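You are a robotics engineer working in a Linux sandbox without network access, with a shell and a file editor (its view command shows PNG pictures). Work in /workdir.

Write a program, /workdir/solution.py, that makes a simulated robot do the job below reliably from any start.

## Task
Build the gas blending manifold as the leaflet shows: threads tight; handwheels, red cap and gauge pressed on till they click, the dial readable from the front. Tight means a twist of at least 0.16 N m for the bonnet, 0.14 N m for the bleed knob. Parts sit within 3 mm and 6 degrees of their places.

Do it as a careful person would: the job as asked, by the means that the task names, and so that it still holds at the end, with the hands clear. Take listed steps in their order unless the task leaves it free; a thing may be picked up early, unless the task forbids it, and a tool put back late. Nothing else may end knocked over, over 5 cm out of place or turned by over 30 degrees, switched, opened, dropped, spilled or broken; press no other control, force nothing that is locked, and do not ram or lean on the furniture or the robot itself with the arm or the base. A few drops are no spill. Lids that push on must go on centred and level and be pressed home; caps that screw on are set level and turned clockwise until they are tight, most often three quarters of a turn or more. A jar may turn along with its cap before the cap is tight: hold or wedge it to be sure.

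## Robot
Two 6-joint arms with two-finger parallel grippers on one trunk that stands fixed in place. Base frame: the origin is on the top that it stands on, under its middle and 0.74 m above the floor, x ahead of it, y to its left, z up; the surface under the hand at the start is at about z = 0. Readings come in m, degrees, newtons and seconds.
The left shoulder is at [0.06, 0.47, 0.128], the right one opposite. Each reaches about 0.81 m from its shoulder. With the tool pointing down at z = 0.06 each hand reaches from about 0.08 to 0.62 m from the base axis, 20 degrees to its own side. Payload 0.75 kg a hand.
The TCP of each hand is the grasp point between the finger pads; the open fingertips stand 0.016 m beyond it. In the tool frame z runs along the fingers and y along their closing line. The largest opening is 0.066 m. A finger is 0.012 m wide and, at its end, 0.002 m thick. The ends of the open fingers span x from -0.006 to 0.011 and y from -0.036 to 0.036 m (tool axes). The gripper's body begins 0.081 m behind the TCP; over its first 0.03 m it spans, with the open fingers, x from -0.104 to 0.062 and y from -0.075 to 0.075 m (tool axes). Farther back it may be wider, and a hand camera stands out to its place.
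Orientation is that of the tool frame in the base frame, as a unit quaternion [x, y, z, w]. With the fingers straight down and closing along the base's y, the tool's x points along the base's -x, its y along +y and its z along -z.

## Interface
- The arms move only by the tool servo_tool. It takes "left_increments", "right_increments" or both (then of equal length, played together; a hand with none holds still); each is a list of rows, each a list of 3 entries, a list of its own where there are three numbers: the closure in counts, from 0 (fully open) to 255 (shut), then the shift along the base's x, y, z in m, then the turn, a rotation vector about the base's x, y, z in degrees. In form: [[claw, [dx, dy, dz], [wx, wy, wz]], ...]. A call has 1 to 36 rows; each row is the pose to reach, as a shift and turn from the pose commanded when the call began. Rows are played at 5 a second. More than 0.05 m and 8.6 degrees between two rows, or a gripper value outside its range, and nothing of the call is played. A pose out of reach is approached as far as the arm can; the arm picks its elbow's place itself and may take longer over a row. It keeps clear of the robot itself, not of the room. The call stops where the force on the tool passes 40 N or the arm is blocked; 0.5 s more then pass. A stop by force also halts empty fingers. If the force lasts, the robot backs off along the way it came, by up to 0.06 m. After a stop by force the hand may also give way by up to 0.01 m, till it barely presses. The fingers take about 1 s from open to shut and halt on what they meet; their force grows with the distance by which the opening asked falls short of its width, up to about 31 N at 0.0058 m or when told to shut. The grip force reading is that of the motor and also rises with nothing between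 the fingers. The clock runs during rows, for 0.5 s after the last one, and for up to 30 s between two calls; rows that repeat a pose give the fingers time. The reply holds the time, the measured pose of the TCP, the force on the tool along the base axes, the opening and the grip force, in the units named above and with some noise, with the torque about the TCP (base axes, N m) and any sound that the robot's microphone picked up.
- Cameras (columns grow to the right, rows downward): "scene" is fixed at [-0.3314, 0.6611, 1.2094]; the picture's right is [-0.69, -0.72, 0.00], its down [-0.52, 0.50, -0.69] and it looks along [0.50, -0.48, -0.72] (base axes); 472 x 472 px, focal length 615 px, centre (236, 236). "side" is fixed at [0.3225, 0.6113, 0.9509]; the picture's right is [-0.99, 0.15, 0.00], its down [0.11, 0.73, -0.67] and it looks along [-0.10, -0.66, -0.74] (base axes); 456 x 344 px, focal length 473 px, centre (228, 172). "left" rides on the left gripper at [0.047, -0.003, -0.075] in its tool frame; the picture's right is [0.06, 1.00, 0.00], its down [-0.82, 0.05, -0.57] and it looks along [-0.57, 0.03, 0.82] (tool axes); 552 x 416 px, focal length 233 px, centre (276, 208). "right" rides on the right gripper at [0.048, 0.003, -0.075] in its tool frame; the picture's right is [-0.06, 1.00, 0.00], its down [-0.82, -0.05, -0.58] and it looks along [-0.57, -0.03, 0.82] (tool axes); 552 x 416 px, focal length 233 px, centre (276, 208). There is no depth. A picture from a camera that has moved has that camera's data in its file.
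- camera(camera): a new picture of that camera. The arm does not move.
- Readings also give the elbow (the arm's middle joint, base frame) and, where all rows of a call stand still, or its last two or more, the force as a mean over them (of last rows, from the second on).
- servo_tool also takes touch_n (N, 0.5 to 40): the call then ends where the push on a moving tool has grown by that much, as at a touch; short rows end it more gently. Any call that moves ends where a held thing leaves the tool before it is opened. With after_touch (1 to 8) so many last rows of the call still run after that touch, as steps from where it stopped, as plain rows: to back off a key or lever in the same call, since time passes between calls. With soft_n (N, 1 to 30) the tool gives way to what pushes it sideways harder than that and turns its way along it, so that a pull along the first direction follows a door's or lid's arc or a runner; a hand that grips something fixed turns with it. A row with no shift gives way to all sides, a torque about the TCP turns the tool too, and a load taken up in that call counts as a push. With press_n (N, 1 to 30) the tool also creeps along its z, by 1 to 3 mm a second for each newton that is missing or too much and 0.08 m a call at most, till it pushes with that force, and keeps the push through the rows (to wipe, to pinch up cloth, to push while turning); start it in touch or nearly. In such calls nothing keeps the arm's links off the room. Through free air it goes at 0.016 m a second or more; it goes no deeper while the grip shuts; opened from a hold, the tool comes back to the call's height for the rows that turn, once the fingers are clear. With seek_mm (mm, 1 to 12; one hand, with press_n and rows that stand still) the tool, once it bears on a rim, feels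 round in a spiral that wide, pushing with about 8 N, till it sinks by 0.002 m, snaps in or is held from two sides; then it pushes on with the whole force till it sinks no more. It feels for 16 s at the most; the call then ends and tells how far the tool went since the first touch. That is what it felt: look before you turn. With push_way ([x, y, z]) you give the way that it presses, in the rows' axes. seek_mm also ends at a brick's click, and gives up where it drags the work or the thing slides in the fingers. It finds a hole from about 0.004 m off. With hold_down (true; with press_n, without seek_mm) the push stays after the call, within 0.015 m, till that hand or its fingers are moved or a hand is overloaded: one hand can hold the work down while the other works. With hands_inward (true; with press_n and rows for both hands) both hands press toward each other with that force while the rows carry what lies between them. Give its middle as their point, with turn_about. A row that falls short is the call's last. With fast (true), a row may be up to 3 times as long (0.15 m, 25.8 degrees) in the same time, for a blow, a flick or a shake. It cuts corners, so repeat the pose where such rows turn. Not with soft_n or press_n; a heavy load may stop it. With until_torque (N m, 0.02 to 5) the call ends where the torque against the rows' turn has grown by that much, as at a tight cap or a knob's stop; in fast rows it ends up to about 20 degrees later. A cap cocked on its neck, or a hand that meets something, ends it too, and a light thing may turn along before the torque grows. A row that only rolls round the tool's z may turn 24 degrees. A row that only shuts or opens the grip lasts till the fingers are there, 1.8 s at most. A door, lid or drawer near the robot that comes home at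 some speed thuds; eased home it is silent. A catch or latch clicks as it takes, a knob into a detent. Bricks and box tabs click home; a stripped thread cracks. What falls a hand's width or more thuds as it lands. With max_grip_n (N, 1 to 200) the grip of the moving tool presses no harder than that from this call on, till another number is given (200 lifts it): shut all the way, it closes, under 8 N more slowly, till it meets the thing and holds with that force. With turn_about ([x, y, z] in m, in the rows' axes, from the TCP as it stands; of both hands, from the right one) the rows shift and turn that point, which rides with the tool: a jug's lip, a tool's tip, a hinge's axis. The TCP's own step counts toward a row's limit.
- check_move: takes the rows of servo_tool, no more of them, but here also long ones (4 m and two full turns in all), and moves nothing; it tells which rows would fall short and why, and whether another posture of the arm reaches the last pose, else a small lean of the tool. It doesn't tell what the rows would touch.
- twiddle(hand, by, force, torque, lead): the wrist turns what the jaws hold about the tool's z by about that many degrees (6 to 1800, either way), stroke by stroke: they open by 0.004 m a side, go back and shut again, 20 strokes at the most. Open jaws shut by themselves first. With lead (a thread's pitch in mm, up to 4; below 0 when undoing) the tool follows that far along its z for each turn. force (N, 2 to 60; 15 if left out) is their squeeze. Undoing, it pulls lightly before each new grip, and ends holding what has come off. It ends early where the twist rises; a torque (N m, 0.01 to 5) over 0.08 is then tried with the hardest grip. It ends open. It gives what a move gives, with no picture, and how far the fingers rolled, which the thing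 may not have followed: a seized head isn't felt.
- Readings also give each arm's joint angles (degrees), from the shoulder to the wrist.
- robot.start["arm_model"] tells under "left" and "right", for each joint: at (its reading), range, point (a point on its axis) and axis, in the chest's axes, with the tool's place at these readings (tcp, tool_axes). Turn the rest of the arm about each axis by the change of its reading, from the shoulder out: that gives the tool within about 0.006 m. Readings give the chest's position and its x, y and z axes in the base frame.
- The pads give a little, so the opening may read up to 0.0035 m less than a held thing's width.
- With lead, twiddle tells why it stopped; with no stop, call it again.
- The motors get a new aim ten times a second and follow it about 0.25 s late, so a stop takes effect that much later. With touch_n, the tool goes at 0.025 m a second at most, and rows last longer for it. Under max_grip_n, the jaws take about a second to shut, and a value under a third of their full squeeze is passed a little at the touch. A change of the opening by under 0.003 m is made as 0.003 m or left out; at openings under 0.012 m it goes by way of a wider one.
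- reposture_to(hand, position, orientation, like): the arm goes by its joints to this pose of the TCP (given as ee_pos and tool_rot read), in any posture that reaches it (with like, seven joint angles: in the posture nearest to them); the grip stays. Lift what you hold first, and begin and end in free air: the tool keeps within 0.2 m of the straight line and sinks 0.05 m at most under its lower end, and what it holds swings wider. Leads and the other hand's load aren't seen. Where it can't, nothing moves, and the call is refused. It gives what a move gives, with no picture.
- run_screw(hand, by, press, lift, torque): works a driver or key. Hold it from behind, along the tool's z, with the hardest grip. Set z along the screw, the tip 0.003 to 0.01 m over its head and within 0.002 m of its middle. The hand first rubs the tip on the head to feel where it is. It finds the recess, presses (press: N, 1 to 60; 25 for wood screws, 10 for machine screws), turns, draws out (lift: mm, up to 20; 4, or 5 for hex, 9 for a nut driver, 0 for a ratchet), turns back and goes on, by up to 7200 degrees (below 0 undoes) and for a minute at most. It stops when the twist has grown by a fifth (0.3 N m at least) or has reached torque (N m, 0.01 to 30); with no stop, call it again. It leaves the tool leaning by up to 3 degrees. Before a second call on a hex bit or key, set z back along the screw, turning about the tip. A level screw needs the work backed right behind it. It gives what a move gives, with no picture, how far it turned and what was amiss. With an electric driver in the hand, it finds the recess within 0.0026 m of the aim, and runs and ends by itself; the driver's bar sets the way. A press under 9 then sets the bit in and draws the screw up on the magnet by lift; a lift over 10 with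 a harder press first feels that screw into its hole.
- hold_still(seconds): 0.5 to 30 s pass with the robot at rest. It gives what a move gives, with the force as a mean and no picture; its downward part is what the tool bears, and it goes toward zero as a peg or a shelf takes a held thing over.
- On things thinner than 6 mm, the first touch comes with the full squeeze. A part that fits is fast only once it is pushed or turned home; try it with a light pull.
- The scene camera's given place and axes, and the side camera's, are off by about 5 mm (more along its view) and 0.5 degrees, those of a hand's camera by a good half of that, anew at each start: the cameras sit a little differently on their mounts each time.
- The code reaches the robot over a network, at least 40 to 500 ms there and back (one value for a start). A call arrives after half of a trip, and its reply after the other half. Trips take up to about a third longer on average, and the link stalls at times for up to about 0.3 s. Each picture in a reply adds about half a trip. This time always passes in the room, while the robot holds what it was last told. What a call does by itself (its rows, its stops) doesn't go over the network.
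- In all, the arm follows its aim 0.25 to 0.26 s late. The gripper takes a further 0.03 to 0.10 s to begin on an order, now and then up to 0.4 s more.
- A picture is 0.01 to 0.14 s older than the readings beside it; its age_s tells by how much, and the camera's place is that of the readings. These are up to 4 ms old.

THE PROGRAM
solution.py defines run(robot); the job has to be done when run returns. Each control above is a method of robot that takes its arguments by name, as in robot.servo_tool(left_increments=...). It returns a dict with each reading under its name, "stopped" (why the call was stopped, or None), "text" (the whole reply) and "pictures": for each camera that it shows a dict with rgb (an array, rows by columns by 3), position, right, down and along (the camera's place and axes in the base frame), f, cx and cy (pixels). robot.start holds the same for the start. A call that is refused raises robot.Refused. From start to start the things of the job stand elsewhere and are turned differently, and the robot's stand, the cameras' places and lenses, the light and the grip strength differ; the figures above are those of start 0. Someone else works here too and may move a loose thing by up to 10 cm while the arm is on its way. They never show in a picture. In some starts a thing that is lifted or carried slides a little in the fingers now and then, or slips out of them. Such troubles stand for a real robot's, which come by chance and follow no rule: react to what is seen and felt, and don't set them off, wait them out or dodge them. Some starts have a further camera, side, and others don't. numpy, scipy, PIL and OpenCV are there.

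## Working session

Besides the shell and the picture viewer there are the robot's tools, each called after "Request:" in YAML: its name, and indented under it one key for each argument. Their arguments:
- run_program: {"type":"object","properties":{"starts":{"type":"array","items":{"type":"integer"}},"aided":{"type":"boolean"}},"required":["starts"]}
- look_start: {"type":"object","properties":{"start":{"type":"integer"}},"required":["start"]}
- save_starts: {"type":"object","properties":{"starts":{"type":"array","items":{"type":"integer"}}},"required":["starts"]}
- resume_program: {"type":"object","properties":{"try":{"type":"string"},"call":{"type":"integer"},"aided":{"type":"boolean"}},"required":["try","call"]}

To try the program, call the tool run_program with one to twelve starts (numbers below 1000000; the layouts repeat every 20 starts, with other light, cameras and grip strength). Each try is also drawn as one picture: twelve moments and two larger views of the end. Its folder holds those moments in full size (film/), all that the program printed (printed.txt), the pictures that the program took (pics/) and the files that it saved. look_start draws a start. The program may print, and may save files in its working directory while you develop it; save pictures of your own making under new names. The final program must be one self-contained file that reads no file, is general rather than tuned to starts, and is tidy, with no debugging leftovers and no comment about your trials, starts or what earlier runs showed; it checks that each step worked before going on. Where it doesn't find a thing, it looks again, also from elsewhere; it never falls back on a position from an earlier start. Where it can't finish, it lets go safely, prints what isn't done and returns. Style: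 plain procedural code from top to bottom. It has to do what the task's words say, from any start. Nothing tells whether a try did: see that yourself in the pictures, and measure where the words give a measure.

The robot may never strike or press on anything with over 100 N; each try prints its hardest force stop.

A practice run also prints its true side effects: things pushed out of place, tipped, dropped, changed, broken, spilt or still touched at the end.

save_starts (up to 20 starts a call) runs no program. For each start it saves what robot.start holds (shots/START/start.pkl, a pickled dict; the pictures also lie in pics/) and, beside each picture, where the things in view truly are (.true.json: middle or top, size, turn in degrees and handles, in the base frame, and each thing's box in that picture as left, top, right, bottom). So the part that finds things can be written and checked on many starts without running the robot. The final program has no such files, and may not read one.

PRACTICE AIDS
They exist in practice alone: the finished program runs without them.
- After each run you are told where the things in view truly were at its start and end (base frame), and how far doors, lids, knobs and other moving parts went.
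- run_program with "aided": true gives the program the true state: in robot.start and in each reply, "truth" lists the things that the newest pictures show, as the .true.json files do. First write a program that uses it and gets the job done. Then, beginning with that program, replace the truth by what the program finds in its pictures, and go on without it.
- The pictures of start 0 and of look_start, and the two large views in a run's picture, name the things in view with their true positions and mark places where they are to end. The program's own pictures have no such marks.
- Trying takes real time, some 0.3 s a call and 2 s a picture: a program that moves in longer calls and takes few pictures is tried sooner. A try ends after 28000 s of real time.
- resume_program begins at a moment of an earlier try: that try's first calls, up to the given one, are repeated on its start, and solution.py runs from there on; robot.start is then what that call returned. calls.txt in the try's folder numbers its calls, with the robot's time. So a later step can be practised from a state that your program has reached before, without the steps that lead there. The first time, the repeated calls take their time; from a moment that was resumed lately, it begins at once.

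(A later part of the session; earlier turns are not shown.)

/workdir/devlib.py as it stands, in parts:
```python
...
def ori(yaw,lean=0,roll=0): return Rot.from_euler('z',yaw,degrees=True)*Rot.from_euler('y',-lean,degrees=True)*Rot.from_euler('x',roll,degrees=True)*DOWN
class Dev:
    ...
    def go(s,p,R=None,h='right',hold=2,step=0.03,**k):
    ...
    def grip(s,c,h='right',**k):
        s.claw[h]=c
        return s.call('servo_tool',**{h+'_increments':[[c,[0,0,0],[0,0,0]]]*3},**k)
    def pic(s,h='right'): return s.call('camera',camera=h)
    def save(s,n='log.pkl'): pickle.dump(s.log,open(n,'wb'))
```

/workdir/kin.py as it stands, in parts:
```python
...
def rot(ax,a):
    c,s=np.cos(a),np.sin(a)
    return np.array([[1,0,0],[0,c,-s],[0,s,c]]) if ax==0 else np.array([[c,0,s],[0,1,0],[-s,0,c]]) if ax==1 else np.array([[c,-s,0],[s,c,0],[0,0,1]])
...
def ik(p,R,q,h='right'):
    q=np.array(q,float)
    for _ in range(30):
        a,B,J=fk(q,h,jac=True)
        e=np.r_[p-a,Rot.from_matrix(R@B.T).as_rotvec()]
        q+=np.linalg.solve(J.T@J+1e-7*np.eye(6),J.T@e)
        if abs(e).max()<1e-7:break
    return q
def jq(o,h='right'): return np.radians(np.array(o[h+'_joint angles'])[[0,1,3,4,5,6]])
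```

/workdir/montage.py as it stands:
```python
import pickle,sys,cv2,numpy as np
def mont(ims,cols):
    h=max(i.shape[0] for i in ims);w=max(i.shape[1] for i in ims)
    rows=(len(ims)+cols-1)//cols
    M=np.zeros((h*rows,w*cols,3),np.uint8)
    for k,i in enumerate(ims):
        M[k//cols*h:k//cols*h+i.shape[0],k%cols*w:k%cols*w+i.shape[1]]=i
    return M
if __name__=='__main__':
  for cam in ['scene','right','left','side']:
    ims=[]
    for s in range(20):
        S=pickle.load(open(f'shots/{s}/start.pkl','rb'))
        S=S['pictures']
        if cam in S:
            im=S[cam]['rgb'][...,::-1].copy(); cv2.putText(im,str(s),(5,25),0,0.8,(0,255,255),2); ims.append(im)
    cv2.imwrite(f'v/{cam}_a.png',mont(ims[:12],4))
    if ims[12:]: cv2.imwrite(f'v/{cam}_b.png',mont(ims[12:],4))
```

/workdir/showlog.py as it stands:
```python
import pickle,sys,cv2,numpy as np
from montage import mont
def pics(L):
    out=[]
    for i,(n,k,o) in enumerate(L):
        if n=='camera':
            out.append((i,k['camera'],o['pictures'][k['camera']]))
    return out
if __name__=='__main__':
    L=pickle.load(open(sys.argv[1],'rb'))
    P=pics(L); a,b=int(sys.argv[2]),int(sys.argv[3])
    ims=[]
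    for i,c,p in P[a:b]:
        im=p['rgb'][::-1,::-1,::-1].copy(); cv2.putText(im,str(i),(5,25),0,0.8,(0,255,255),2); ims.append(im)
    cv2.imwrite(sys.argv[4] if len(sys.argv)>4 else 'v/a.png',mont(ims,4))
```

```bash
cd /workdir; cat > t2.py <<'E'
import pickle,sys
from kin import *
np.set_printoptions(precision=2,suppress=True,linewidth=200,formatter={'float':lambda x:'%6.2f'%x})
L=pickle.load(open(sys.argv[1],'rb'))
h='right'
O=[o for n,k,o in L if n=='servo_tool' and h+'_increments' in k and 'cmd' in o]
p0=np.array((0.33,-0.22,0.13))
q0=ik(p0,rot(1,np.pi),jq(O[0]))
for i,o in enumerate(O):
    if 7<=i<127 and i%2: continue
    q=ik(np.array(o[h+'_ee_pos']),Rot.from_quat(o[h+'_tool_rot']).as_matrix(),jq(o,h),h)
    qc=ik(o['cmd'][0],Rot.from_quat(o['cmd'][1]).as_matrix(),q,h)
    print(o['t'],1000*(o['cmd'][0]-p0),1000*(o[h+'_ee_pos']-p0),np.degrees(qc-q0),np.degrees(jq(o)-q0),np.array(o.get(h+'_mean force',o[h+'_contact_force'])))
E
python3 t2.py runs/004*/log.pkl; tail -12 runs/004*/printed.txt
```

```text
2.3 [  0.00   0.00   0.00] [ -1.00  -2.70   2.40] [ -0.00  -0.00   0.00   0.00  -0.00  -0.00] [ -0.20  -0.66   0.38  -0.00  -0.03  -0.30] [  1.00   0.50   3.70]
3.3 [  0.00   0.00   0.00] [ -0.80  -2.70   1.80] [  0.00  -0.00   0.00   0.00  -0.00   0.00] [ -0.20  -0.56   0.48  -0.00  -0.13  -0.30] [  1.00   0.31   3.00]
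4.3 [  0.00   0.00   0.00] [ -0.90  -2.80   1.60] [  0.00  -0.00   0.00   0.00  -0.00   0.00] [ -0.20  -0.56   0.48  -0.00  -0.13  -0.30] [  0.81  -0.10   2.86]
5.3 [  0.00   0.00   0.00] [ -1.00  -2.80   1.40] [  0.00  -0.00   0.00   0.00  -0.00   0.00] [ -0.20  -0.56   0.48  -0.00  -0.13  -0.30] [  0.56   0.11   2.23]
6.3 [  0.00   0.00   0.00] [ -1.40  -2.80   1.30] [  0.00  -0.00   0.00  -0.00  -0.00   0.00] [ -0.20  -0.56   0.48  -0.00  -0.13  -0.30] [  0.34   0.23   2.22]
7.3 [  0.00   0.00   0.00] [ -1.50  -2.80   1.10] [  0.00  -0.00   0.00  -0.00  -0.00   0.00] [ -0.20  -0.56   0.58  -0.00  -0.13  -0.30] [  0.58   0.19   2.49]
8.4 [  0.00   0.00   0.00] [ -1.60  -2.80   1.00] [  0.00  -0.00   0.00  -0.00  -0.00   0.00] [ -0.20  -0.56   0.58  -0.00  -0.13  -0.30] [  0.49  -0.31   2.16]
10.8 [  2.00   0.00   0.00] [ -1.50  -2.80   0.00] [ -0.21   0.26  -0.34  -0.00   0.08  -0.21] [ -0.20  -0.46   0.58  -0.00  -0.13  -0.30] [ -2.30  -2.50   0.70]
13.2 [  4.00   0.00   0.00] [ -0.10  -2.60  -1.30] [ -0.42   0.53  -0.68  -0.00   0.15  -0.42] [ -0.30  -0.06   0.38  -0.00  -0.13  -0.40] [ -4.30  -4.60  -1.80]
15.6 [  6.00   0.00   0.00] [  1.70  -2.80  -2.20] [ -0.63   0.79  -1.02  -0.00   0.23  -0.63] [ -0.50   0.34   0.08  -0.00  -0.13  -0.60] [ -5.00  -4.10  -2.00]
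18.0 [  8.00   0.00   0.00] [  3.80  -3.10  -1.80] [ -0.83   1.05  -1.37  -0.00   0.31  -0.83] [ -0.80   0.44  -0.22  -0.00  -0.13  -0.90] [ -4.40  -3.10  -2.00]
20.4 [ 10.00   0.00   0.00] [  6.40  -2.40  -1.80] [ -1.04   1.32  -1.72  -0.00   0.40  -1.04] [ -0.90   0.84  -0.72  -0.00  -0.03  -1.00] [ -4.70  -4.50  -1.60]
22.8 [  8.00   0.00   0.00] [  6.50  -2.30  -1.70] [ -0.83   1.05  -1.37  -0.00   0.31  -0.83] [ -0.90   0.84  -0.72  -0.00  -0.03  -1.00] [ -0.20   0.60   0.00]
25.2 [  6.00   0.00   0.00] [  5.70  -1.50  -1.90] [ -0.63   0.79  -1.02  -0.00   0.23  -0.63] [ -0.80   0.84  -0.72   0.10  -0.03  -0.90] [  3.50   1.90   1.50]
27.6 [  4.00   0.00   0.00] [  3.60  -1.60  -3.60] [ -0.42   0.53  -0.68  -0.00   0.15  -0.42] [ -0.60   0.84  -0.32   0.10  -0.03  -0.70] [  4.80   4.20   0.40]
30.1 [  2.00   0.00   0.00] [  1.10  -2.10  -5.50] [ -0.21   0.26  -0.34  -0.00   0.08  -0.21] [ -0.40   0.84   0.08   0.10  -0.13  -0.50] [  4.50   4.10  -0.80]
32.5 [  0.00   0.00   0.00] [ -0.10  -1.60  -5.40] [  0.00  -0.00   0.00  -0.00  -0.00   0.00] [ -0.20   0.74   0.18   0.10  -0.13  -0.30] [  6.40   5.80   1.00]
34.9 [ -2.00   0.00   0.00] [ -2.70  -2.00  -5.50] [  0.21  -0.26   0.34  -0.00  -0.08   0.21] [  0.00   0.34   0.68   0.10  -0.13  -0.10] [  6.70   6.30  -0.30]
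37.3 [ -4.00   0.00   0.00] [ -5.20  -1.50  -4.90] [  0.43  -0.52   0.67  -0.00  -0.15   0.43] [  0.30   0.04   0.98   0.10  -0.23   0.20] [  6.40   5.60   0.50]
39.7 [ -6.00   0.00   0.00] [ -6.90  -2.10  -4.80] [  0.64  -0.78   1.00  -0.00  -0.22   0.64] [  0.50  -0.26   1.28   0.10  -0.23   0.40] [  6.80   5.30   0.00]
42.1 [ -8.00   0.00   0.00] [ -8.90  -2.00  -4.70] [  0.86  -1.04   1.33  -0.00  -0.29   0.86] [  0.70  -0.46   1.68   0.10  -0.33   0.60] [  6.70   5.90   0.40]
44.5 [-10.00   0.00   0.00] [-10.10  -1.90  -6.00] [  1.08  -1.30   1.66  -0.00  -0.36   1.08] [  0.90  -0.66   1.98   0.10  -0.53   0.70] [  6.30   5.40   0.10]
46.9 [ -8.00   0.00   0.00] [-10.20  -2.00  -5.90] [  0.86  -1.04   1.33  -0.00  -0.29   0.86] [  0.90  -0.66   2.08   0.10  -0.53   0.70] [  3.70   4.00  -0.40]
49.4 [ -6.00   0.00   0.00] [-10.10  -2.00  -5.60] [  0.64  -0.78   1.00  -0.00  -0.22   0.64] [  0.90  -0.66   2.08   0.10  -0.53   0.70] [ -1.30  -2.00  -2.80]
51.8 [ -4.00   0.00   0.00] [ -8.10  -2.60  -4.20] [  0.43  -0.52   0.67  -0.00  -0.15   0.43] [  0.50  -0.76   1.78   0.10  -0.53   0.50] [ -3.00  -3.20  -2.80]
54.2 [ -2.00   0.00   0.00] [ -5.90  -2.30  -2.30] [  0.21  -0.26   0.34  -0.00  -0.08   0.21] [  0.30  -0.66   1.38   0.10  -0.53   0.30] [ -4.40  -4.00  -2.40]
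56.6 [  0.00   0.00   0.00] [ -4.00  -1.90  -1.40] [  0.00  -0.00   0.00  -0.00  -0.00   0.00] [  0.20  -0.56   0.98   0.10  -0.33   0.10] [ -3.90  -4.10  -0.90]
59.0 [  0.00   2.00   0.00] [ -3.80  -1.70  -1.50] [  0.23   0.24  -0.31  -0.00   0.07   0.23] [  0.20  -0.46   0.88   0.10  -0.33   0.10] [ -5.20  -5.30  -1.10]
61.4 [  0.00   4.00   0.00] [ -2.60  -0.10  -2.10] [  0.45   0.49  -0.63   0.00   0.14   0.45] [  0.20  -0.06   0.58   0.10  -0.33   0.10] [ -3.50  -4.50  -1.80]
63.8 [  0.00   6.00   0.00] [ -3.00   1.60  -1.40] [  0.68   0.73  -0.95   0.00   0.22   0.68] [  0.40   0.04   0.28   0.10  -0.23   0.30] [ -4.80  -3.50  -0.70]
66.2 [  0.00   8.00   0.00] [ -2.80   4.20  -1.30] [  0.90   0.98  -1.27  -0.00   0.29   0.90] [  0.70   0.34  -0.22   0.10  -0.03   0.60] [ -4.40  -3.40  -1.30]
68.7 [  0.00  10.00   0.00] [ -3.10   5.90  -1.50] [  1.12   1.22  -1.59  -0.00   0.37   1.12] [  1.00   0.64  -0.42   0.10  -0.03   0.80] [ -3.20  -3.80  -0.90]
71.1 [  0.00   8.00   0.00] [ -3.00   6.10  -1.40] [  0.90   0.98  -1.27  -0.00   0.29   0.90] [  1.00   0.64  -0.52   0.10  -0.03   0.80] [ -2.10  -2.00  -1.00]
73.5 [  0.00   6.00   0.00] [ -2.20   5.30  -1.50] [  0.68   0.73  -0.95  -0.00   0.22   0.68] [  0.80   0.64  -0.42   0.10  -0.03   0.70] [  2.00   2.80   1.40]
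75.9 [  0.00   4.00   0.00] [ -2.00   3.50  -2.50] [  0.45   0.49  -0.63  -0.00   0.14   0.45] [  0.60   0.64  -0.22   0.10  -0.03   0.50] [  1.80   2.90   1.10]
78.3 [  0.00   2.00   0.00] [ -1.90   1.60  -3.80] [  0.23   0.24  -0.31  -0.00   0.07   0.23] [  0.40   0.64   0.08   0.10  -0.03   0.30] [  4.20   4.60  -0.40]
80.7 [  0.00   0.00   0.00] [ -2.10  -0.20  -4.90] [  0.00  -0.00   0.00  -0.00  -0.00   0.00] [  0.20   0.54   0.38   0.10  -0.13   0.10] [  5.80   5.70  -1.40]
83.1 [  0.00  -2.00   0.00] [ -2.50  -2.10  -5.10] [ -0.23  -0.24   0.31  -0.00  -0.07  -0.23] [  0.00   0.34   0.58   0.10  -0.13  -0.10] [  6.20   6.10   0.40]
85.5 [  0.00  -4.00   0.00] [ -2.00  -4.50  -5.00] [ -0.46  -0.48   0.62  -0.00  -0.14  -0.46] [ -0.40   0.14   0.98   0.10  -0.23  -0.40] [  6.20   5.30  -0.10]
87.9 [  0.00  -6.00   0.00] [ -2.00  -6.30  -4.90] [ -0.69  -0.72   0.93  -0.00  -0.20  -0.69] [ -0.50  -0.16   1.18   0.10  -0.23  -0.60] [  5.80   5.50   1.20]
90.3 [  0.00  -8.00   0.00] [ -1.50  -8.70  -4.50] [ -0.93  -0.96   1.23  -0.00  -0.27  -0.93] [ -0.90  -0.36   1.48   0.10  -0.23  -1.00] [  5.70   6.50   0.70]
92.8 [  0.00 -10.00   0.00] [ -1.80 -10.60  -5.20] [ -1.16  -1.20   1.53  -0.00  -0.33  -1.16] [ -1.10  -0.56   1.88   0.10  -0.43  -1.20] [  6.10   6.20   0.30]
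95.2 [  0.00  -8.00   0.00] [ -1.90 -10.70  -5.10] [ -0.93  -0.96   1.23   0.00  -0.27  -0.93] [ -1.10  -0.66   1.88   0.10  -0.43  -1.20] [  1.70   1.70  -0.60]
97.6 [  0.00  -6.00   0.00] [ -2.90  -9.40  -5.00] [ -0.69  -0.72   0.93   0.00  -0.20  -0.69] [ -0.80  -0.66   1.88   0.10  -0.43  -1.00] [ -0.10  -1.40  -1.40]
100.0 [  0.00  -4.00   0.00] [ -2.70  -7.90  -3.60] [ -0.46  -0.48   0.62   0.00  -0.14  -0.46] [ -0.70  -0.66   1.68   0.10  -0.43  -0.80] [ -1.80  -1.40  -1.80]
102.4 [  0.00  -2.00   0.00] [ -3.10  -6.10  -2.60] [ -0.23  -0.24   0.31  -0.00  -0.07  -0.23] [ -0.40  -0.66   1.38   0.10  -0.43  -0.60] [ -4.00  -3.80  -2.60]
104.8 [  0.00   0.00   0.00] [ -3.30  -4.20  -1.70] [  0.00  -0.00   0.00  -0.00  -0.00   0.00] [ -0.20  -0.66   1.18   0.10  -0.43  -0.30] [ -3.80  -4.60  -1.60]
107.2 [  0.00   0.00   2.00] [ -3.10  -3.80  -0.20] [  0.00  -0.11  -0.25  -0.00   0.37   0.00] [ -0.10  -0.56   0.88   0.10  -0.03  -0.20] [ -3.80  -3.90  -1.80]
109.6 [  0.00   0.00   4.00] [ -3.00  -3.70   1.00] [  0.00  -0.23  -0.51   0.00   0.74   0.00] [ -0.10  -0.56   0.68   0.10   0.27  -0.20] [ -3.50  -3.60  -2.90]
112.0 [  0.00   0.00   6.00] [ -2.90  -3.20   2.60] [  0.00  -0.34  -0.77  -0.00   1.10   0.00] [ -0.10  -0.56   0.28   0.10   0.67  -0.20] [ -3.80  -4.00  -2.70]
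114.5 [  0.00   0.00   8.00] [ -2.70  -3.10   3.80] [  0.00  -0.44  -1.03  -0.00   1.47   0.00] [ -0.10  -0.56  -0.02   0.10   1.07  -0.20] [ -2.80  -3.30  -3.50]
116.9 [  0.00   0.00  10.00] [ -3.10  -2.90   5.30] [  0.00  -0.55  -1.29  -0.00   1.84   0.00] [ -0.10  -0.56  -0.22   0.10   1.47  -0.20] [ -1.60  -1.50  -3.30]
119.3 [  0.00   0.00   8.00] [ -2.60  -2.70   5.60] [  0.00  -0.44  -1.03  -0.00   1.47   0.00] [ -0.10  -0.56  -0.32   0.10   1.37  -0.20] [ -1.00  -0.80   0.60]
121.7 [  0.00   0.00   6.00] [ -1.50  -1.50   5.30] [  0.00  -0.34  -0.77  -0.00   1.10   0.00] [ -0.10  -0.56  -0.32   0.10   0.97  -0.20] [  1.40   1.30   1.80]
124.1 [  0.00   0.00   4.00] [ -1.30  -1.30   5.00] [  0.00  -0.23  -0.51  -0.00   0.74   0.00] [ -0.10  -0.56  -0.22   0.10   0.67  -0.20] [  2.00   1.70   2.70]
126.5 [  0.00   0.00   2.00] [ -1.40  -1.40   3.50] [  0.00  -0.11  -0.25  -0.00   0.37   0.00] [ -0.10  -0.56   0.08   0.10   0.37  -0.20] [  1.00   1.50   4.00]
128.9 [  0.00   0.00   0.00] [ -1.80  -1.60   1.30] [  0.00   0.00  -0.00  -0.00   0.00   0.00] [ -0.10  -0.56   0.48   0.10  -0.13  -0.20] [  2.20  -0.10   2.90]
131.3 [  0.00   0.00  -2.00] [ -1.10  -1.20   0.00] [  0.00   0.12   0.25  -0.00  -0.37   0.00] [ -0.10  -0.36   0.58   0.10  -0.43  -0.20] [  0.70   1.60   2.60]
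133.8 [  0.00   0.00  -4.00] [ -1.00  -1.10  -1.80] [  0.00   0.24   0.50  -0.00  -0.74   0.00] [ -0.10  -0.26   0.78   0.10  -0.83  -0.20] [  0.50   1.40   3.60]
136.2 [  0.00   0.00  -6.00] [ -0.90  -0.70  -4.00] [  0.00   0.36   0.75  -0.00  -1.10   0.00] [ -0.10  -0.16   0.98   0.10  -1.23  -0.10] [  0.20   0.90   2.10]
138.6 [  0.00   0.00  -8.00] [ -0.80  -0.80  -5.00] [  0.00   0.48   0.99  -0.00  -1.47   0.00] [ -0.10  -0.06   1.08   0.10  -1.43  -0.10] [  0.60   0.40   3.70]
141.0 [  0.00   0.00 -10.00] [ -1.30  -1.20  -8.20] [  0.00   0.61   1.23  -0.00  -1.84   0.00] [ -0.10   0.14   1.58   0.10  -1.93  -0.10] [  0.50   0.30   2.50]
143.4 [  0.00   0.00  -8.00] [ -1.50  -1.40  -8.50] [  0.00   0.48   0.99  -0.00  -1.47   0.00] [ -0.10   0.14   1.58   0.10  -1.93  -0.10] [  0.70   0.90   1.20]
145.8 [  0.00   0.00  -6.00] [ -2.30  -2.20  -8.70] [  0.00   0.36   0.75  -0.00  -1.10   0.00] [ -0.10   0.14   1.58   0.10  -1.63  -0.10] [ -1.80  -1.90  -1.20]
148.2 [  0.00   0.00  -4.00] [ -3.20  -2.90  -8.30] [  0.00   0.24   0.50  -0.00  -0.74   0.00] [  0.00   0.14   1.58   0.10  -1.23  -0.10] [ -1.70  -2.50  -2.30]
150.7 [  0.00   0.00  -2.00] [ -3.40  -3.20  -7.10] [  0.00   0.12   0.25  -0.00  -0.37   0.00] [  0.00   0.14   1.28   0.10  -0.73  -0.10] [ -2.30  -2.00  -4.00]
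153.1 [  0.00   0.00   0.00] [ -3.10  -2.80  -5.90] [  0.00  -0.00   0.00  -0.00  -0.00   0.00] [  0.00   0.14   1.08   0.10  -0.53  -0.10] [ -2.50  -1.50  -2.50]
154.5 [  0.33  -5.27 -15.07] [ -1.10  -5.60 -14.00] [ -0.64   0.35   2.59  -0.00  -2.95  -0.64] [ -0.60   0.14   2.78   0.10  -2.93  -0.60] [  2.38   2.13   1.91]
155.9 [  0.00   0.00   0.00] [ -3.20  -3.60  -5.70] [ -0.00  -0.00   0.00   0.00  -0.00  -0.00] [ -0.10   0.14   1.08   0.10  -0.43  -0.30] [ -1.30  -1.58  -3.49]
160.5 [  0.00   0.00   0.00] [ -2.30  -2.20  -3.70] [  0.00  -0.00   0.00  -0.00  -0.00   0.00] [ -0.10   0.04   0.68   0.10  -0.23  -0.10] [  0.29   0.16  -0.97]
161.9 [-19.66 -17.62   6.34] [-20.70 -18.90   1.50] [  0.07  -5.09   5.05  -0.00   0.03   0.07] [  0.00  -4.56   5.48   0.10  -0.23  -0.10] [  5.33   5.13   0.16]
163.3 [  0.00   0.00   0.00] [ -4.10  -3.80  -2.10] [  0.00   0.00  -0.00  -0.00  -0.00   0.00] [ -0.10  -0.56   1.18   0.10  -0.23  -0.10] [ -4.33  -3.90  -1.04]
167.9 [  0.00   0.00   0.00] [ -2.70  -2.50  -2.20] [  0.00   0.00  -0.00  -0.00   0.00   0.00] [  0.00  -0.16   0.78   0.10  -0.23  -0.10] [ -0.38  -0.42  -0.70]
169.3 [-25.70   3.37  -3.20] [-27.60   1.80  -7.90] [  3.25  -2.65   4.01  -0.00  -1.35   3.25] [  3.30  -2.16   4.48   0.10  -1.43   3.10] [  5.41   5.71   0.57]
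170.8 [  0.00   0.00   0.00] [ -4.40  -2.80  -1.40] [  0.00  -0.00   0.00  -0.00  -0.00   0.00] [  0.10  -0.66   1.18   0.10  -0.43   0.10] [ -4.64  -4.72  -1.97]
175.4 [  0.00   0.00   0.00] [ -2.80  -1.50  -1.80] [  0.00   0.00  -0.00  -0.00   0.00   0.00] [  0.10  -0.26   0.68   0.10  -0.23   0.00] [  0.83   1.34   0.74]
177.0 [ 21.74  -0.06 -22.94] [ 16.60  -3.80 -24.90] [ -2.21   4.30  -1.07  -0.00  -3.23  -2.21] [ -2.10   3.74   0.18   0.10  -3.43  -2.20] [ -5.17  -3.35  -0.66]
178.6 [  0.00   0.00   0.00] [ -0.40  -1.10  -5.80] [  0.00  -0.00   0.00  -0.00  -0.00   0.00] [ -0.10   0.54   0.48   0.10  -0.53  -0.30] [  6.37   5.51  -0.75]
183.2 [  0.00   0.00   0.00] [ -2.70  -1.90  -5.10] [  0.00  -0.00   0.00  -0.00  -0.00   0.00] [  0.00   0.34   0.68   0.10  -0.23  -0.10] [  3.55   3.62  -0.95]
184.6 [ 16.77   9.47  -5.30] [ 12.50   6.90  -6.70] [ -0.66   3.65  -3.76  -0.00   0.11  -0.66] [ -0.60   3.04  -2.62   0.10  -0.23  -0.60] [ -4.94  -4.40  -1.52]
186.0 [  0.00   0.00   0.00] [ -0.20  -1.40  -5.50] [  0.00  -0.00   0.00  -0.00  -0.00   0.00] [ -0.20   0.64   0.28   0.10  -0.23  -0.30] [  6.17   4.97  -0.66]
190.6 [  0.00   0.00   0.00] [ -2.30  -2.20  -6.10] [  0.00  -0.00   0.00  -0.00  -0.00   0.00] [  0.00   0.34   0.78   0.10  -0.33  -0.10] [  2.43   2.10  -2.34]
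192.2 [ 47.48 -12.56  34.42] [ 43.80 -15.40  31.80] [ -6.00   3.62 -11.55  -0.00   7.92  -6.00] [ -6.10   3.04 -10.22   0.10   7.37  -6.00] [ -5.28  -4.04  -2.20]
193.8 [  0.00   0.00   0.00] [ -0.50  -1.30  -5.10] [  0.00  -0.00   0.00  -0.00  -0.00   0.00] [ -0.10   0.74   0.08   0.10   0.07  -0.30] [  5.99   6.00   0.45]
198.4 [  0.00   0.00   0.00] [ -2.50  -1.80  -6.50] [  0.00  -0.00   0.00  -0.00  -0.00   0.00] [  0.00   0.44   0.78   0.10  -0.33  -0.10] [  2.77   2.89  -1.89]
right_tool_rot: [0.0, 1.0, -0.004, -0.005]
right_contact_force: [1.1, 1.6, -1.6]
right_mean force: [1.66, 1.95, -1.82]
right_moment: [0.01, -0.01, -0.01]
right_grip_width: 0.066
right_gripper_force: 0.1
right_joint angles: [42.8, 4.8, 0.0, 104.3, 0.1, 71.7, 42.7]
right_elbow: [0.1219, -0.4131, 0.4219]
chest position: [-0.0, 0.0001, 0.1282]
chest axes: [[1.0, 0.0, 0.0], [0.0, 1.0, 0.0], [0.0, 0.0, 1.0]]
right hand would fall short: row 1 (row 1: the arm is stretched; short by 0.182 m and 0.0 degrees; no clear posture reaches the last pose from here)
205.17985224723816
```

```bash
cd /workdir; cat devlib.py > solution.py; cat >> solution.py <<'E'
def run(robot):
    d=Dev(robot); t0=time.time()
    def look(p,yaw=0,lean=0,h='right'):
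        o=d.go(p,ori(yaw,lean),h=h,hold=1,step=0.045); c=d.pic(h)
    if d.p['left'][1]<0.3: d.go((0.33,0.45,0.25),ori(0),h='left')
    look((0.33,-0.25,0.25))
    look((0.32,-0.33,0.11)); look((0.32,-0.21,0.11)); look((0.32,-0.13,0.11))
    look((0.32,-0.15,0.11),40,20); look((0.32,-0.27,0.11),40,20)
    look((0.32,-0.33,0.11),90,0); look((0.32,-0.2,0.11),90,0)
    look((0.30,-0.02,0.14),60,15)
    look((0.25,0.04,0.08),60,15); look((0.31,0.05,0.085),60,25); look((0.37,0.09,0.08),60,30)
    d.go((0.3,-0.3,0.2),ori(0,0))
    look((0.3,-0.53,0.18)); look((0.25,-0.53,0.085)); look((0.312,-0.48,0.08)); look((0.38,-0.53,0.09))
    d.go((0.33,-0.4,0.2),ori(0,0))
    d.grip(255); d.pic(); d.grip(128); d.pic()
    look((0.33,0.045,0.2),0,0,'left')
    look((0.25,0.1,0.08),0,0,'left')
    look((0.31,0.05,0.085),0,0,'left')
    look((0.39,0.08,0.08),0,0,'left')
    d.grip(255,'left'); d.pic('left')
    print(time.time()-t0)
    d.save()
E
```

```text
(no output)
```

Request:
run_program:
  starts: [1,2,5,9,10,13]

```text
start 1: the program ran to its end; ended at 61 s after 48 calls; force stops 0; side effects: none; picture: runs/005_start1/film.png
truly, at the start (base frame, m): manifold block middle [0.302, -0.249, 0.033], turned -86.0 degrees; valve seat middle [0.248, 0.1, 0.017], turned -90.0 degrees; valve stem middle [0.306, 0.1, 0.024], turned -90.0 degrees; stem packing middle [0.366, 0.1, 0.02], turned -90.0 degrees; valve seat middle [0.248, 0.045, 0.017], turned -90.0 degrees; valve stem middle [0.306, 0.045, 0.024], turned -90.0 degrees; stem packing middle [0.366, 0.045, 0.02], turned -90.0 degrees; valve seat middle [0.248, -0.01, 0.017], turned -90.0 degrees; valve stem middle [0.306, -0.01, 0.024], turned -90.0 degrees; stem packing middle [0.366, -0.01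, 0.02], turned -90.0 degrees; bonnet middle [0.248, -0.473, 0.025], turned -90.0 degrees; black handwheel middle [0.312, -0.535, 0.018], turned -90.0 degrees; bonnet middle [0.248, -0.535, 0.025], turned -90.0 degrees; green handwheel middle [0.312, -0.597, 0.018], turned -90.0 degrees; bonnet middle [0.248, -0.597, 0.025], turned -90.0 degrees; orange handwheel middle [0.312, -0.473, 0.018], turned -90.0 degrees
truly, at the end (base frame, m): manifold block middle [0.302, -0.249, 0.033], turned -86.0 degrees; valve seat middle [0.248, 0.1, 0.017], turned -90.0 degrees; valve stem middle [0.306, 0.1, 0.024], turned -90.0 degrees; stem packing middle [0.366, 0.1, 0.02], turned -90.0 degrees; valve seat middle [0.248, 0.045, 0.017], turned -90.0 degrees; valve stem middle [0.306, 0.045, 0.024], turned -90.0 degrees; stem packing middle [0.366, 0.045, 0.02], turned -90.0 degrees; valve seat middle [0.248, -0.01, 0.017], turned -90.0 degrees; valve stem middle [0.306, -0.01, 0.024], turned -90.0 degrees; stem packing middle [0.366, -0.01, 0.02], turned -90.0 degrees; bonnet middle [0.248, -0.473, 0.025], turned -90.0 degrees; black handwheel middle [0.312, -0.535, 0.018], turned -90.0 degrees; bonnet middle [0.248, -0.535, 0.025], turned -90.0 degrees; green handwheel middle [0.312, -0.597, 0.018], turned -90.0 degrees; bonnet middle [0.248, -0.597, 0.025], turned -90.0 degrees; orange handwheel middle [0.312, -0.473, 0.018], turned -90.0 degrees
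76.77894449234009

start 2: the program ran to its end; ended at 50 s after 49 calls; force stops 0; side effects: none; picture: runs/005_start2/film.png
truly, at the start (base frame, m): manifold block middle [0.294, -0.24, 0.033], turned -94.0 degrees; valve seat middle [0.248, 0.1, 0.017], turned -90.0 degrees; valve stem middle [0.306, 0.1, 0.024], turned -90.0 degrees; stem packing middle [0.366, 0.1, 0.02], turned -90.0 degrees; valve seat middle [0.248, 0.045, 0.017], turned -90.0 degrees; valve stem middle [0.306, 0.045, 0.024], turned -90.0 degrees; stem packing middle [0.366, 0.045, 0.02], turned -90.0 degrees; valve seat middle [0.248, -0.01, 0.017], turned -90.0 degrees; valve stem middle [0.306, -0.01, 0.024], turned -90.0 degrees; stem packing middle [0.366, -0.01, 0.02], turned -90.0 degrees; bonnet middle [0.248, -0.473, 0.025], turned -90.0 degrees; black handwheel middle [0.312, -0.535, 0.018], turned -90.0 degrees; bonnet middle [0.248, -0.535, 0.025], turned -90.0 degrees; green handwheel middle [0.312, -0.597, 0.018], turned -90.0 degrees; bonnet middle [0.248, -0.597, 0.025], turned -90.0 degrees; orange handwheel middle [0.312, -0.473, 0.018], turned -90.0 degrees
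truly, at the end (base frame, m): manifold block middle [0.294, -0.24, 0.033], turned -94.0 degrees; valve seat middle [0.248, 0.1, 0.017], turned -90.0 degrees; valve stem middle [0.306, 0.1, 0.024], turned -90.0 degrees; stem packing middle [0.366, 0.1, 0.02], turned -90.0 degrees; valve seat middle [0.248, 0.045, 0.017], turned -90.0 degrees; valve stem middle [0.306, 0.045, 0.024], turned -90.0 degrees; stem packing middle [0.366, 0.045, 0.02], turned -90.0 degrees; valve seat middle [0.248, -0.01, 0.017], turned -90.0 degrees; valve stem middle [0.306, -0.01, 0.024], turned -90.0 degrees; stem packing middle [0.366, -0.01, 0.02], turned -90.0 degrees; bonnet middle [0.248, -0.473, 0.025], turned -90.0 degrees; black handwheel middle [0.312, -0.535, 0.018], turned -90.0 degrees; bonnet middle [0.248, -0.535, 0.025], turned -90.0 degrees; green handwheel middle [0.312, -0.597, 0.018], turned -90.0 degrees; bonnet middle [0.248, -0.597, 0.025], turned -90.0 degrees; orange handwheel middle [0.312, -0.473, 0.018], turned -90.0 degrees
69.28261303901672

start 5: the program ran to its end; ended at 53 s after 48 calls; force stops 0; side effects: none; picture: runs/005_start5/film.png
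truly, at the start (base frame, m): manifold block middle [0.323, -0.24, 0.033], turned -90.0 degrees; valve seat middle [0.248, 0.1, 0.017], turned -90.0 degrees; valve stem middle [0.306, 0.1, 0.024], turned -90.0 degrees; stem packing middle [0.366, 0.1, 0.02], turned -90.0 degrees; valve seat middle [0.248, 0.045, 0.017], turned -90.0 degrees; valve stem middle [0.306, 0.045, 0.024], turned -90.0 degrees; stem packing middle [0.366, 0.045, 0.02], turned -90.0 degrees; valve seat middle [0.248, -0.01, 0.017], turned -90.0 degrees; valve stem middle [0.306, -0.01, 0.024], turned -90.0 degrees; stem packing middle [0.366, -0.01, 0.02], turned -90.0 degrees; bonnet middle [0.248, -0.473, 0.025], turned -90.0 degrees; black handwheel middle [0.312, -0.535, 0.018], turned -90.0 degrees; bonnet middle [0.248, -0.535, 0.025], turned -90.0 degrees; green handwheel middle [0.312, -0.597, 0.018], turned -90.0 degrees; bonnet middle [0.248, -0.597, 0.025], turned -90.0 degrees; orange handwheel middle [0.312, -0.473, 0.018], turned -90.0 degrees
truly, at the end (base frame, m): manifold block middle [0.323, -0.24, 0.033], turned -90.0 degrees; valve seat middle [0.248, 0.1, 0.017], turned -90.0 degrees; valve stem middle [0.306, 0.1, 0.024], turned -90.0 degrees; stem packing middle [0.366, 0.1, 0.02], turned -90.0 degrees; valve seat middle [0.248, 0.045, 0.017], turned -90.0 degrees; valve stem middle [0.306, 0.045, 0.024], turned -90.0 degrees; stem packing middle [0.366, 0.045, 0.02], turned -90.0 degrees; valve seat middle [0.248, -0.01, 0.017], turned -90.0 degrees; valve stem middle [0.306, -0.01, 0.024], turned -90.0 degrees; stem packing middle [0.366, -0.01, 0.02], turned -90.0 degrees; bonnet middle [0.248, -0.473, 0.025], turned -90.0 degrees; black handwheel middle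 [0.312, -0.535, 0.018], turned -90.0 degrees; bonnet middle [0.248, -0.535, 0.025], turned -90.0 degrees; green handwheel middle [0.312, -0.597, 0.018], turned -90.0 degrees; bonnet middle [0.248, -0.597, 0.025], turned -90.0 degrees; orange handwheel middle [0.312, -0.473, 0.018], turned -90.0 degrees
71.90742683410645

start 9: the program ran to its end; ended at 58 s after 48 calls; force stops 0; side effects: none; picture: runs/005_start9/film.png
truly, at the start (base frame, m): manifold block middle [0.323, -0.247, 0.033], turned -85.0 degrees; valve seat middle [0.248, 0.1, 0.017], turned -90.0 degrees; valve stem middle [0.306, 0.1, 0.024], turned -90.0 degrees; stem packing middle [0.366, 0.1, 0.02], turned -90.0 degrees; valve seat middle [0.248, 0.045, 0.017], turned -90.0 degrees; valve stem middle [0.306, 0.045, 0.024], turned -90.0 degrees; stem packing middle [0.366, 0.045, 0.02], turned -90.0 degrees; valve seat middle [0.248, -0.01, 0.017], turned -90.0 degrees; valve stem middle [0.306, -0.01, 0.024], turned -90.0 degrees; stem packing middle [0.366, -0.01, 0.02], turned -90.0 degrees; bonnet middle [0.248, -0.473, 0.025], turned -90.0 degrees; black handwheel middle [0.312, -0.535, 0.018], turned -90.0 degrees; bonnet middle [0.248, -0.535, 0.025], turned -90.0 degrees; green handwheel middle [0.312, -0.597, 0.018], turned -90.0 degrees; bonnet middle [0.248, -0.597, 0.025], turned -90.0 degrees; orange handwheel middle [0.312, -0.473, 0.018], turned -90.0 degrees
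truly, at the end (base frame, m): manifold block middle [0.323, -0.247, 0.033], turned -85.0 degrees; valve seat middle [0.248, 0.1, 0.017], turned -90.0 degrees; valve stem middle [0.306, 0.1, 0.024], turned -90.0 degrees; stem packing middle [0.366, 0.1, 0.02], turned -90.0 degrees; valve seat middle [0.248, 0.045, 0.017], turned -90.0 degrees; valve stem middle [0.306, 0.045, 0.024], turned -90.0 degrees; stem packing middle [0.366, 0.045, 0.02], turned -90.0 degrees; valve seat middle [0.248, -0.01, 0.017], turned -90.0 degrees; valve stem middle [0.306, -0.01, 0.024], turned -90.0 degrees; stem packing middle [0.366, -0.01, 0.02], turned -90.0 degrees; bonnet middle [0.248, -0.473, 0.025], turned -90.0 degrees; black handwheel middle [0.312, -0.535, 0.018], turned -90.0 degrees; bonnet middle [0.248, -0.535, 0.025], turned -90.0 degrees; green handwheel middle [0.312, -0.597, 0.018], turned -90.0 degrees; bonnet middle [0.248, -0.597, 0.025], turned -90.0 degrees; orange handwheel middle [0.312, -0.473, 0.018], turned -90.0 degrees
78.55574750900269

start 10: the program ran to its end; ended at 47 s after 48 calls; force stops 0; side effects: none; picture: runs/005_start10/film.png
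truly, at the start (base frame, m): manifold block middle [0.338, -0.253, 0.033], turned -94.0 degrees; valve seat middle [0.248, 0.1, 0.017], turned -90.0 degrees; valve stem middle [0.306, 0.1, 0.024], turned -90.0 degrees; stem packing middle [0.366, 0.1, 0.02], turned -90.0 degrees; valve seat middle [0.248, 0.045, 0.017], turned -90.0 degrees; valve stem middle [0.306, 0.045, 0.024], turned -90.0 degrees; stem packing middle [0.366, 0.045, 0.02], turned -90.0 degrees; valve seat middle [0.248, -0.01, 0.017], turned -90.0 degrees; valve stem middle [0.306, -0.01, 0.024], turned -90.0 degrees; stem packing middle [0.366, -0.01, 0.02], turned -90.0 degrees; bonnet middle [0.248, -0.473, 0.025], turned -90.0 degrees; black handwheel middle [0.312, -0.535, 0.018], turned -90.0 degrees; bonnet middle [0.248, -0.535, 0.025], turned -90.0 degrees; green handwheel middle [0.312, -0.597, 0.018], turned -90.0 degrees; bonnet middle [0.248, -0.597, 0.025], turned -90.0 degrees; orange handwheel middle [0.312, -0.473, 0.018], turned -90.0 degrees
truly, at the end (base frame, m): manifold block middle [0.338, -0.253, 0.033], turned -94.0 degrees; valve seat middle [0.248, 0.1, 0.017], turned -90.0 degrees; valve stem middle [0.306, 0.1, 0.024], turned -90.0 degrees; stem packing middle [0.366, 0.1, 0.02], turned -90.0 degrees; valve seat middle [0.248, 0.045, 0.017], turned -90.0 degrees; valve stem middle [0.306, 0.045, 0.024], turned -90.0 degrees; stem packing middle [0.366, 0.045, 0.02], turned -90.0 degrees; valve seat middle [0.248, -0.01, 0.017], turned -90.0 degrees; valve stem middle [0.306, -0.01, 0.024], turned -90.0 degrees; stem packing middle [0.366, -0.01, 0.02], turned -90.0 degrees; bonnet middle [0.248, -0.473, 0.025], turned -90.0 degrees; black handwheel middle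 [0.312, -0.535, 0.018], turned -90.0 degrees; bonnet middle [0.248, -0.535, 0.025], turned -90.0 degrees; green handwheel middle [0.312, -0.597, 0.018], turned -90.0 degrees; bonnet middle [0.248, -0.597, 0.025], turned -90.0 degrees; orange handwheel middle [0.312, -0.473, 0.018], turned -90.0 degrees
69.04359030723572

start 13: the program ran to its end; ended at 44 s after 48 calls; force stops 0; side effects: none; picture: runs/005_start13/film.png
truly, at the start (base frame, m): manifold block middle [0.329, -0.243, 0.033], turned -96.0 degrees; valve seat middle [0.248, 0.1, 0.017], turned -90.0 degrees; valve stem middle [0.306, 0.1, 0.024], turned -90.0 degrees; stem packing middle [0.366, 0.1, 0.02], turned -90.0 degrees; valve seat middle [0.248, 0.045, 0.017], turned -90.0 degrees; valve stem middle [0.306, 0.045, 0.024], turned -90.0 degrees; stem packing middle [0.366, 0.045, 0.02], turned -90.0 degrees; valve seat middle [0.248, -0.01, 0.017], turned -90.0 degrees; valve stem middle [0.306, -0.01, 0.024], turned -90.0 degrees; stem packing middle [0.366, -0.01, 0.02], turned -90.0 degrees; bonnet middle [0.248, -0.473, 0.025], turned -90.0 degrees; black handwheel middle [0.312, -0.535, 0.018], turned -90.0 degrees; bonnet middle [0.248, -0.535, 0.025], turned -90.0 degrees; green handwheel middle [0.312, -0.597, 0.018], turned -90.0 degrees; bonnet middle [0.248, -0.597, 0.025], turned -90.0 degrees; orange handwheel middle [0.312, -0.473, 0.018], turned -90.0 degrees
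truly, at the end (base frame, m): manifold block middle [0.329, -0.243, 0.033], turned -96.0 degrees; valve seat middle [0.248, 0.1, 0.017], turned -90.0 degrees; valve stem middle [0.306, 0.1, 0.024], turned -90.0 degrees; stem packing middle [0.366, 0.1, 0.02], turned -90.0 degrees; valve seat middle [0.248, 0.045, 0.017], turned -90.0 degrees; valve stem middle [0.306, 0.045, 0.024], turned -90.0 degrees; stem packing middle [0.366, 0.045, 0.02], turned -90.0 degrees; valve seat middle [0.248, -0.01, 0.017], turned -90.0 degrees; valve stem middle [0.306, -0.01, 0.024], turned -90.0 degrees; stem packing middle [0.366, -0.01, 0.02], turned -90.0 degrees; bonnet middle [0.248, -0.473, 0.025], turned -90.0 degrees; black handwheel middle [0.312, -0.535, 0.018], turned -90.0 degrees; bonnet middle [0.248, -0.535, 0.025], turned -90.0 degrees; green handwheel middle [0.312, -0.597, 0.018], turned -90.0 degrees; bonnet middle [0.248, -0.597, 0.025], turned -90.0 degrees; orange handwheel middle [0.312, -0.473, 0.018], turned -90.0 degrees
67.18290543556213
```

```bash
cd /workdir; ls runs; cat runs/00[5-9]*/printed.txt runs/01*/printed.txt
```

```text
002_start0
003_start0
004_start0
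005_start1
005_start10
005_start13
005_start2
005_start5
005_start9
76.77894449234009
69.04359030723572
67.18290543556213
69.28261303901672
71.90742683410645
78.55574750900269cat: 'runs/01*/printed.txt': No such file or directory
```

```bash
cd /workdir
cat > sfm.py <<'E'
import pickle,cv2,numpy as np,itertools
from scipy.optimize import least_squares
from scipy.sparse import lil_matrix
from scipy.spatial.transform import Rotation as Rot
from showlog import pics
L=pickle.load(open('runs/003_start0/log.pkl','rb'))
P=[(i,p) for i,c,p in pics(L) if c=='right' and i<86]
G=np.array([cv2.cvtColor(p['rgb'],cv2.COLOR_RGB2GRAY) for i,p in P])
mask=(np.percentile(G,90,axis=0)>70).astype(np.uint8); mask=cv2.erode(mask,np.ones((9,9)))
sift=cv2.SIFT_create(contrastThreshold=0.008,edgeThreshold=8,enable_precise_upscale=True)
F=[sift.detectAndCompute(g,mask) for g in G]
K=np.array([[232.6,0,275.5],[0,232.6,207.5],[0,0,1]])
Rs=[np.c_[p['right'],p['down'],p['along']] for i,p in P]; Cs=[p['position'] for i,p in P]
par={}
def find(a):
    while par.setdefault(a,a)!=a:a=par[a]
    return a
bf=cv2.BFMatcher()
for a,b in itertools.combinations(range(len(P)),2):
    if np.linalg.norm(Cs[a]-Cs[b])>0.25: continue
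    m=[x for x,y in bf.knnMatch(F[a][1],F[b][1],k=2) if x.distance<0.72*y.distance]
    if len(m)<12: continue
    A=np.array([F[a][0][x.queryIdx].pt for x in m]);B=np.array([F[b][0][x.trainIdx].pt for x in m])
    E,inl=cv2.findEssentialMat(A,B,K,cv2.RANSAC,0.999,0.6)
    if inl is None or inl.sum()<12: continue
    for x,k in zip(m,inl.ravel()):
        if k: par[find((a,x.queryIdx))]=find((b,x.trainIdx))
T={}
for k in list(par): T.setdefault(find(k),[]).append(k)
T=[t for t in T.values() if len(t)>=3 and len(set(a for a,_ in t))==len(t)]
obs=[];X=[]
for t in T:
    A=np.zeros((3,3));b=np.zeros(3);ds=[]
    for a,j in t:
        d=Rs[a]@np.linalg.inv(K)@np.r_[F[a][0][j].pt,1];d/=np.linalg.norm(d);M=np.eye(3)-np.outer(d,d);A+=M;b+=M@Cs[a];ds.append(d)
    if np.linalg.eigvalsh(A)[0]<0.01: continue
    x=np.linalg.solve(A,b)
    if max(np.linalg.norm(np.cross(x-Cs[a],d))/max(1e-3,(x-Cs[a])@d) for (a,j),d in zip(t,ds))>0.08: continue
    for a,j in t: obs.append((a,len(X),*F[a][0][j].pt))
    X.append(x)
obs=np.array(obs);X=np.array(X);n=len(P);print(n,len(X),len(obs),np.bincount(obs[:,0].astype(int),minlength=n))
ci=obs[:,0].astype(int);pi=obs[:,1].astype(int);Rs=np.array(Rs);Cs=np.array(Cs)
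def res(v):
    c=v[:6*n].reshape(n,6);x=v[6*n:-4].reshape(-1,3);R=Rot.from_rotvec(c[:,:3]).as_matrix()@Rs
    y=np.einsum('nji,nj->ni',R[ci],x[pi]-(Cs+c[:,3:])[ci]);u=y[:,:2]/y[:,2:]
    u=u*(1+v[-1]*(u**2).sum(1,keepdims=True))
    return np.r_[(u*(232.6+v[-2])+[275.5+v[-4],207.5+v[-3]]-obs[:,2:]).ravel(),(c*[3,3,3,30,30,30]).ravel()]
v=np.r_[np.zeros(6*n),X.ravel(),0,0,0,0]
import scipy.sparse as sp, scipy.sparse.linalg as sl
def jac(v,r0):
    rows=[];cols=[];vals=[];m=2*len(obs);ar=np.arange(m)
    for k in range(6):
        w=v.copy();w[k:6*n:6]+=1e-6;d=(res(w)-r0)/1e-6
        rows+=[ar,m+6*np.arange(n)+k];cols+=[np.repeat(6*ci+k,2),6*np.arange(n)+k];vals+=[d[:m],d[m+k::6]]
    for k in range(3):
        w=v.copy();w[6*n+k:-4:3]+=1e-6;d=(res(w)-r0)/1e-6
        rows+=[ar];cols+=[np.repeat(6*n+3*pi+k,2)];vals+=[d[:m]]
    for k in range(1,5):
        w=v.copy();w[-k]+=1e-6;d=(res(w)-r0)/1e-6
        rows+=[ar];cols+=[np.full(m,len(v)-k)];vals+=[d[:m]]
    return sp.csr_matrix((np.concatenate(vals),(np.concatenate(rows),np.concatenate(cols))),shape=(len(r0),len(v)))
for it in range(40):
    r=res(v);m=2*len(obs);e=np.repeat(np.hypot(r[0:m:2],r[1:m:2]),2);s=max(0.4,8*0.8**it)
    w=np.r_[1/(1+(e/s)**2),np.ones(6*n)];J=jac(v,r);H=J.T@sp.diags(w)@J
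    v-=sl.spsolve((H+sp.diags(H.diagonal()*1e-6+1e-6)).tocsc(),J.T@(w*r))
print(np.median(e),v[-4:])
c=v[:6*n].reshape(n,6);np.set_printoptions(precision=2,suppress=True)
for (i,p),x in zip(P,c): print(i,np.degrees(x[:3]),x[3:]*1000)
pickle.dump(dict(idx=[i for i,p in P],R=Rot.from_rotvec(c[:,:3]).as_matrix()@Rs,C=Cs+c[:,3:],X=v[6*n:-4].reshape(-1,3)),open('sfm.pkl','wb'))
E
time python3 sfm.py
```

```text
38 432 2131 [106 113 171 208 184 150 101 147 197 125  59  74  32  70  20  10  80  47
  86  66   5   6   7   2   0   0   0   5   1  32  14   6   2   0   2   3
   0   0]
0.13407936908326232 [-4.55896198e-01 -7.23261240e-01 -1.51922061e+00 -1.04853423e-03]
2 [0.23 0.98 1.75] [-1.65 -2.59 -1.75]
4 [0.34 0.76 1.29] [-2.74  0.04 -0.98]
6 [0.21 0.91 1.34] [-2.05 -0.68 -0.53]
8 [0.2  0.97 1.43] [-1.9  -1.85 -0.53]
10 [0.16 1.03 1.45] [-1.41 -2.71 -0.53]
12 [0.09 1.03 1.52] [-1.25 -3.25 -0.45]
14 [0.11 1.14 1.6 ] [-0.51 -3.96  0.05]
16 [0.07 1.14 1.5 ] [-0.86 -3.31 -0.27]
18 [0.15 1.05 1.39] [-1.69 -1.79 -0.75]
20 [0.3  0.85 1.31] [-2.28 -0.39 -0.69]
22 [0.45 0.86 1.6 ] [-2.34 -1.76 -0.24]
24 [0.21 0.76 1.35] [-2.34 -1.53 -0.84]
26 [0.19 1.73 1.56] [-0.43 -3.24  1.97]
29 [-0.07  0.76  1.46] [-2.23  3.62 -1.11]
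31 [0.15 0.76 1.04] [-5.05  6.47 -2.  ]
33 [1.06 1.47 1.77] [-1.96  1.1  -1.68]
36 [-1.52  0.14  0.21] [ 2.28 -2.27  3.13]
38 [-1.51  0.09  0.27] [ 3.02 -2.94  2.8 ]
40 [-1.44  0.06  0.2 ] [ 1.36 -1.77  3.17]
42 [-1.42  0.07  0.25] [ 0.91 -1.14  2.5 ]
45 [-5.36 -7.2   2.59] [  6.39 -10.84   3.05]
47 [-2.62  1.32  1.04] [8.82 3.17 7.94]
49 [-4.66 -2.45 -5.87] [-1.55 22.56 -3.93]
51 [-1.57 -0.03 -3.74] [-2.34  1.77  7.94]
54 [0. 0. 0.] [0. 0. 0.]
56 [0. 0. 0.] [0. 0. 0.]
58 [0. 0. 0.] [0. 0. 0.]
60 [-0.6  -2.1  -2.47] [ 6.51  8.87 -9.85]
62 [ 3.75 -0.25  6.9 ] [ 7.57 -1.62 -4.18]
64 [-0.09  1.27  1.84] [ 0.94 -5.08 -0.38]
67 [0.48 0.44 1.59] [-2.17  1.86 -1.27]
69 [0.78 1.   1.53] [-2.84 -1.47  1.92]
71 [1.81 1.23 0.72] [ 4.77  2.79 -3.54]
73 [0. 0. 0.] [0. 0. 0.]
75 [-0.58  0.15  1.02] [-0.42  3.15  0.48]
78 [-0.49 -0.56  1.15] [-2.57 -1.2   0.57]
81 [0. 0. 0.] [0. 0. 0.]
83 [0. 0. 0.] [0. 0. 0.]
real	1m23.887s
user	0m55.075s
sys	0m1.141s
```

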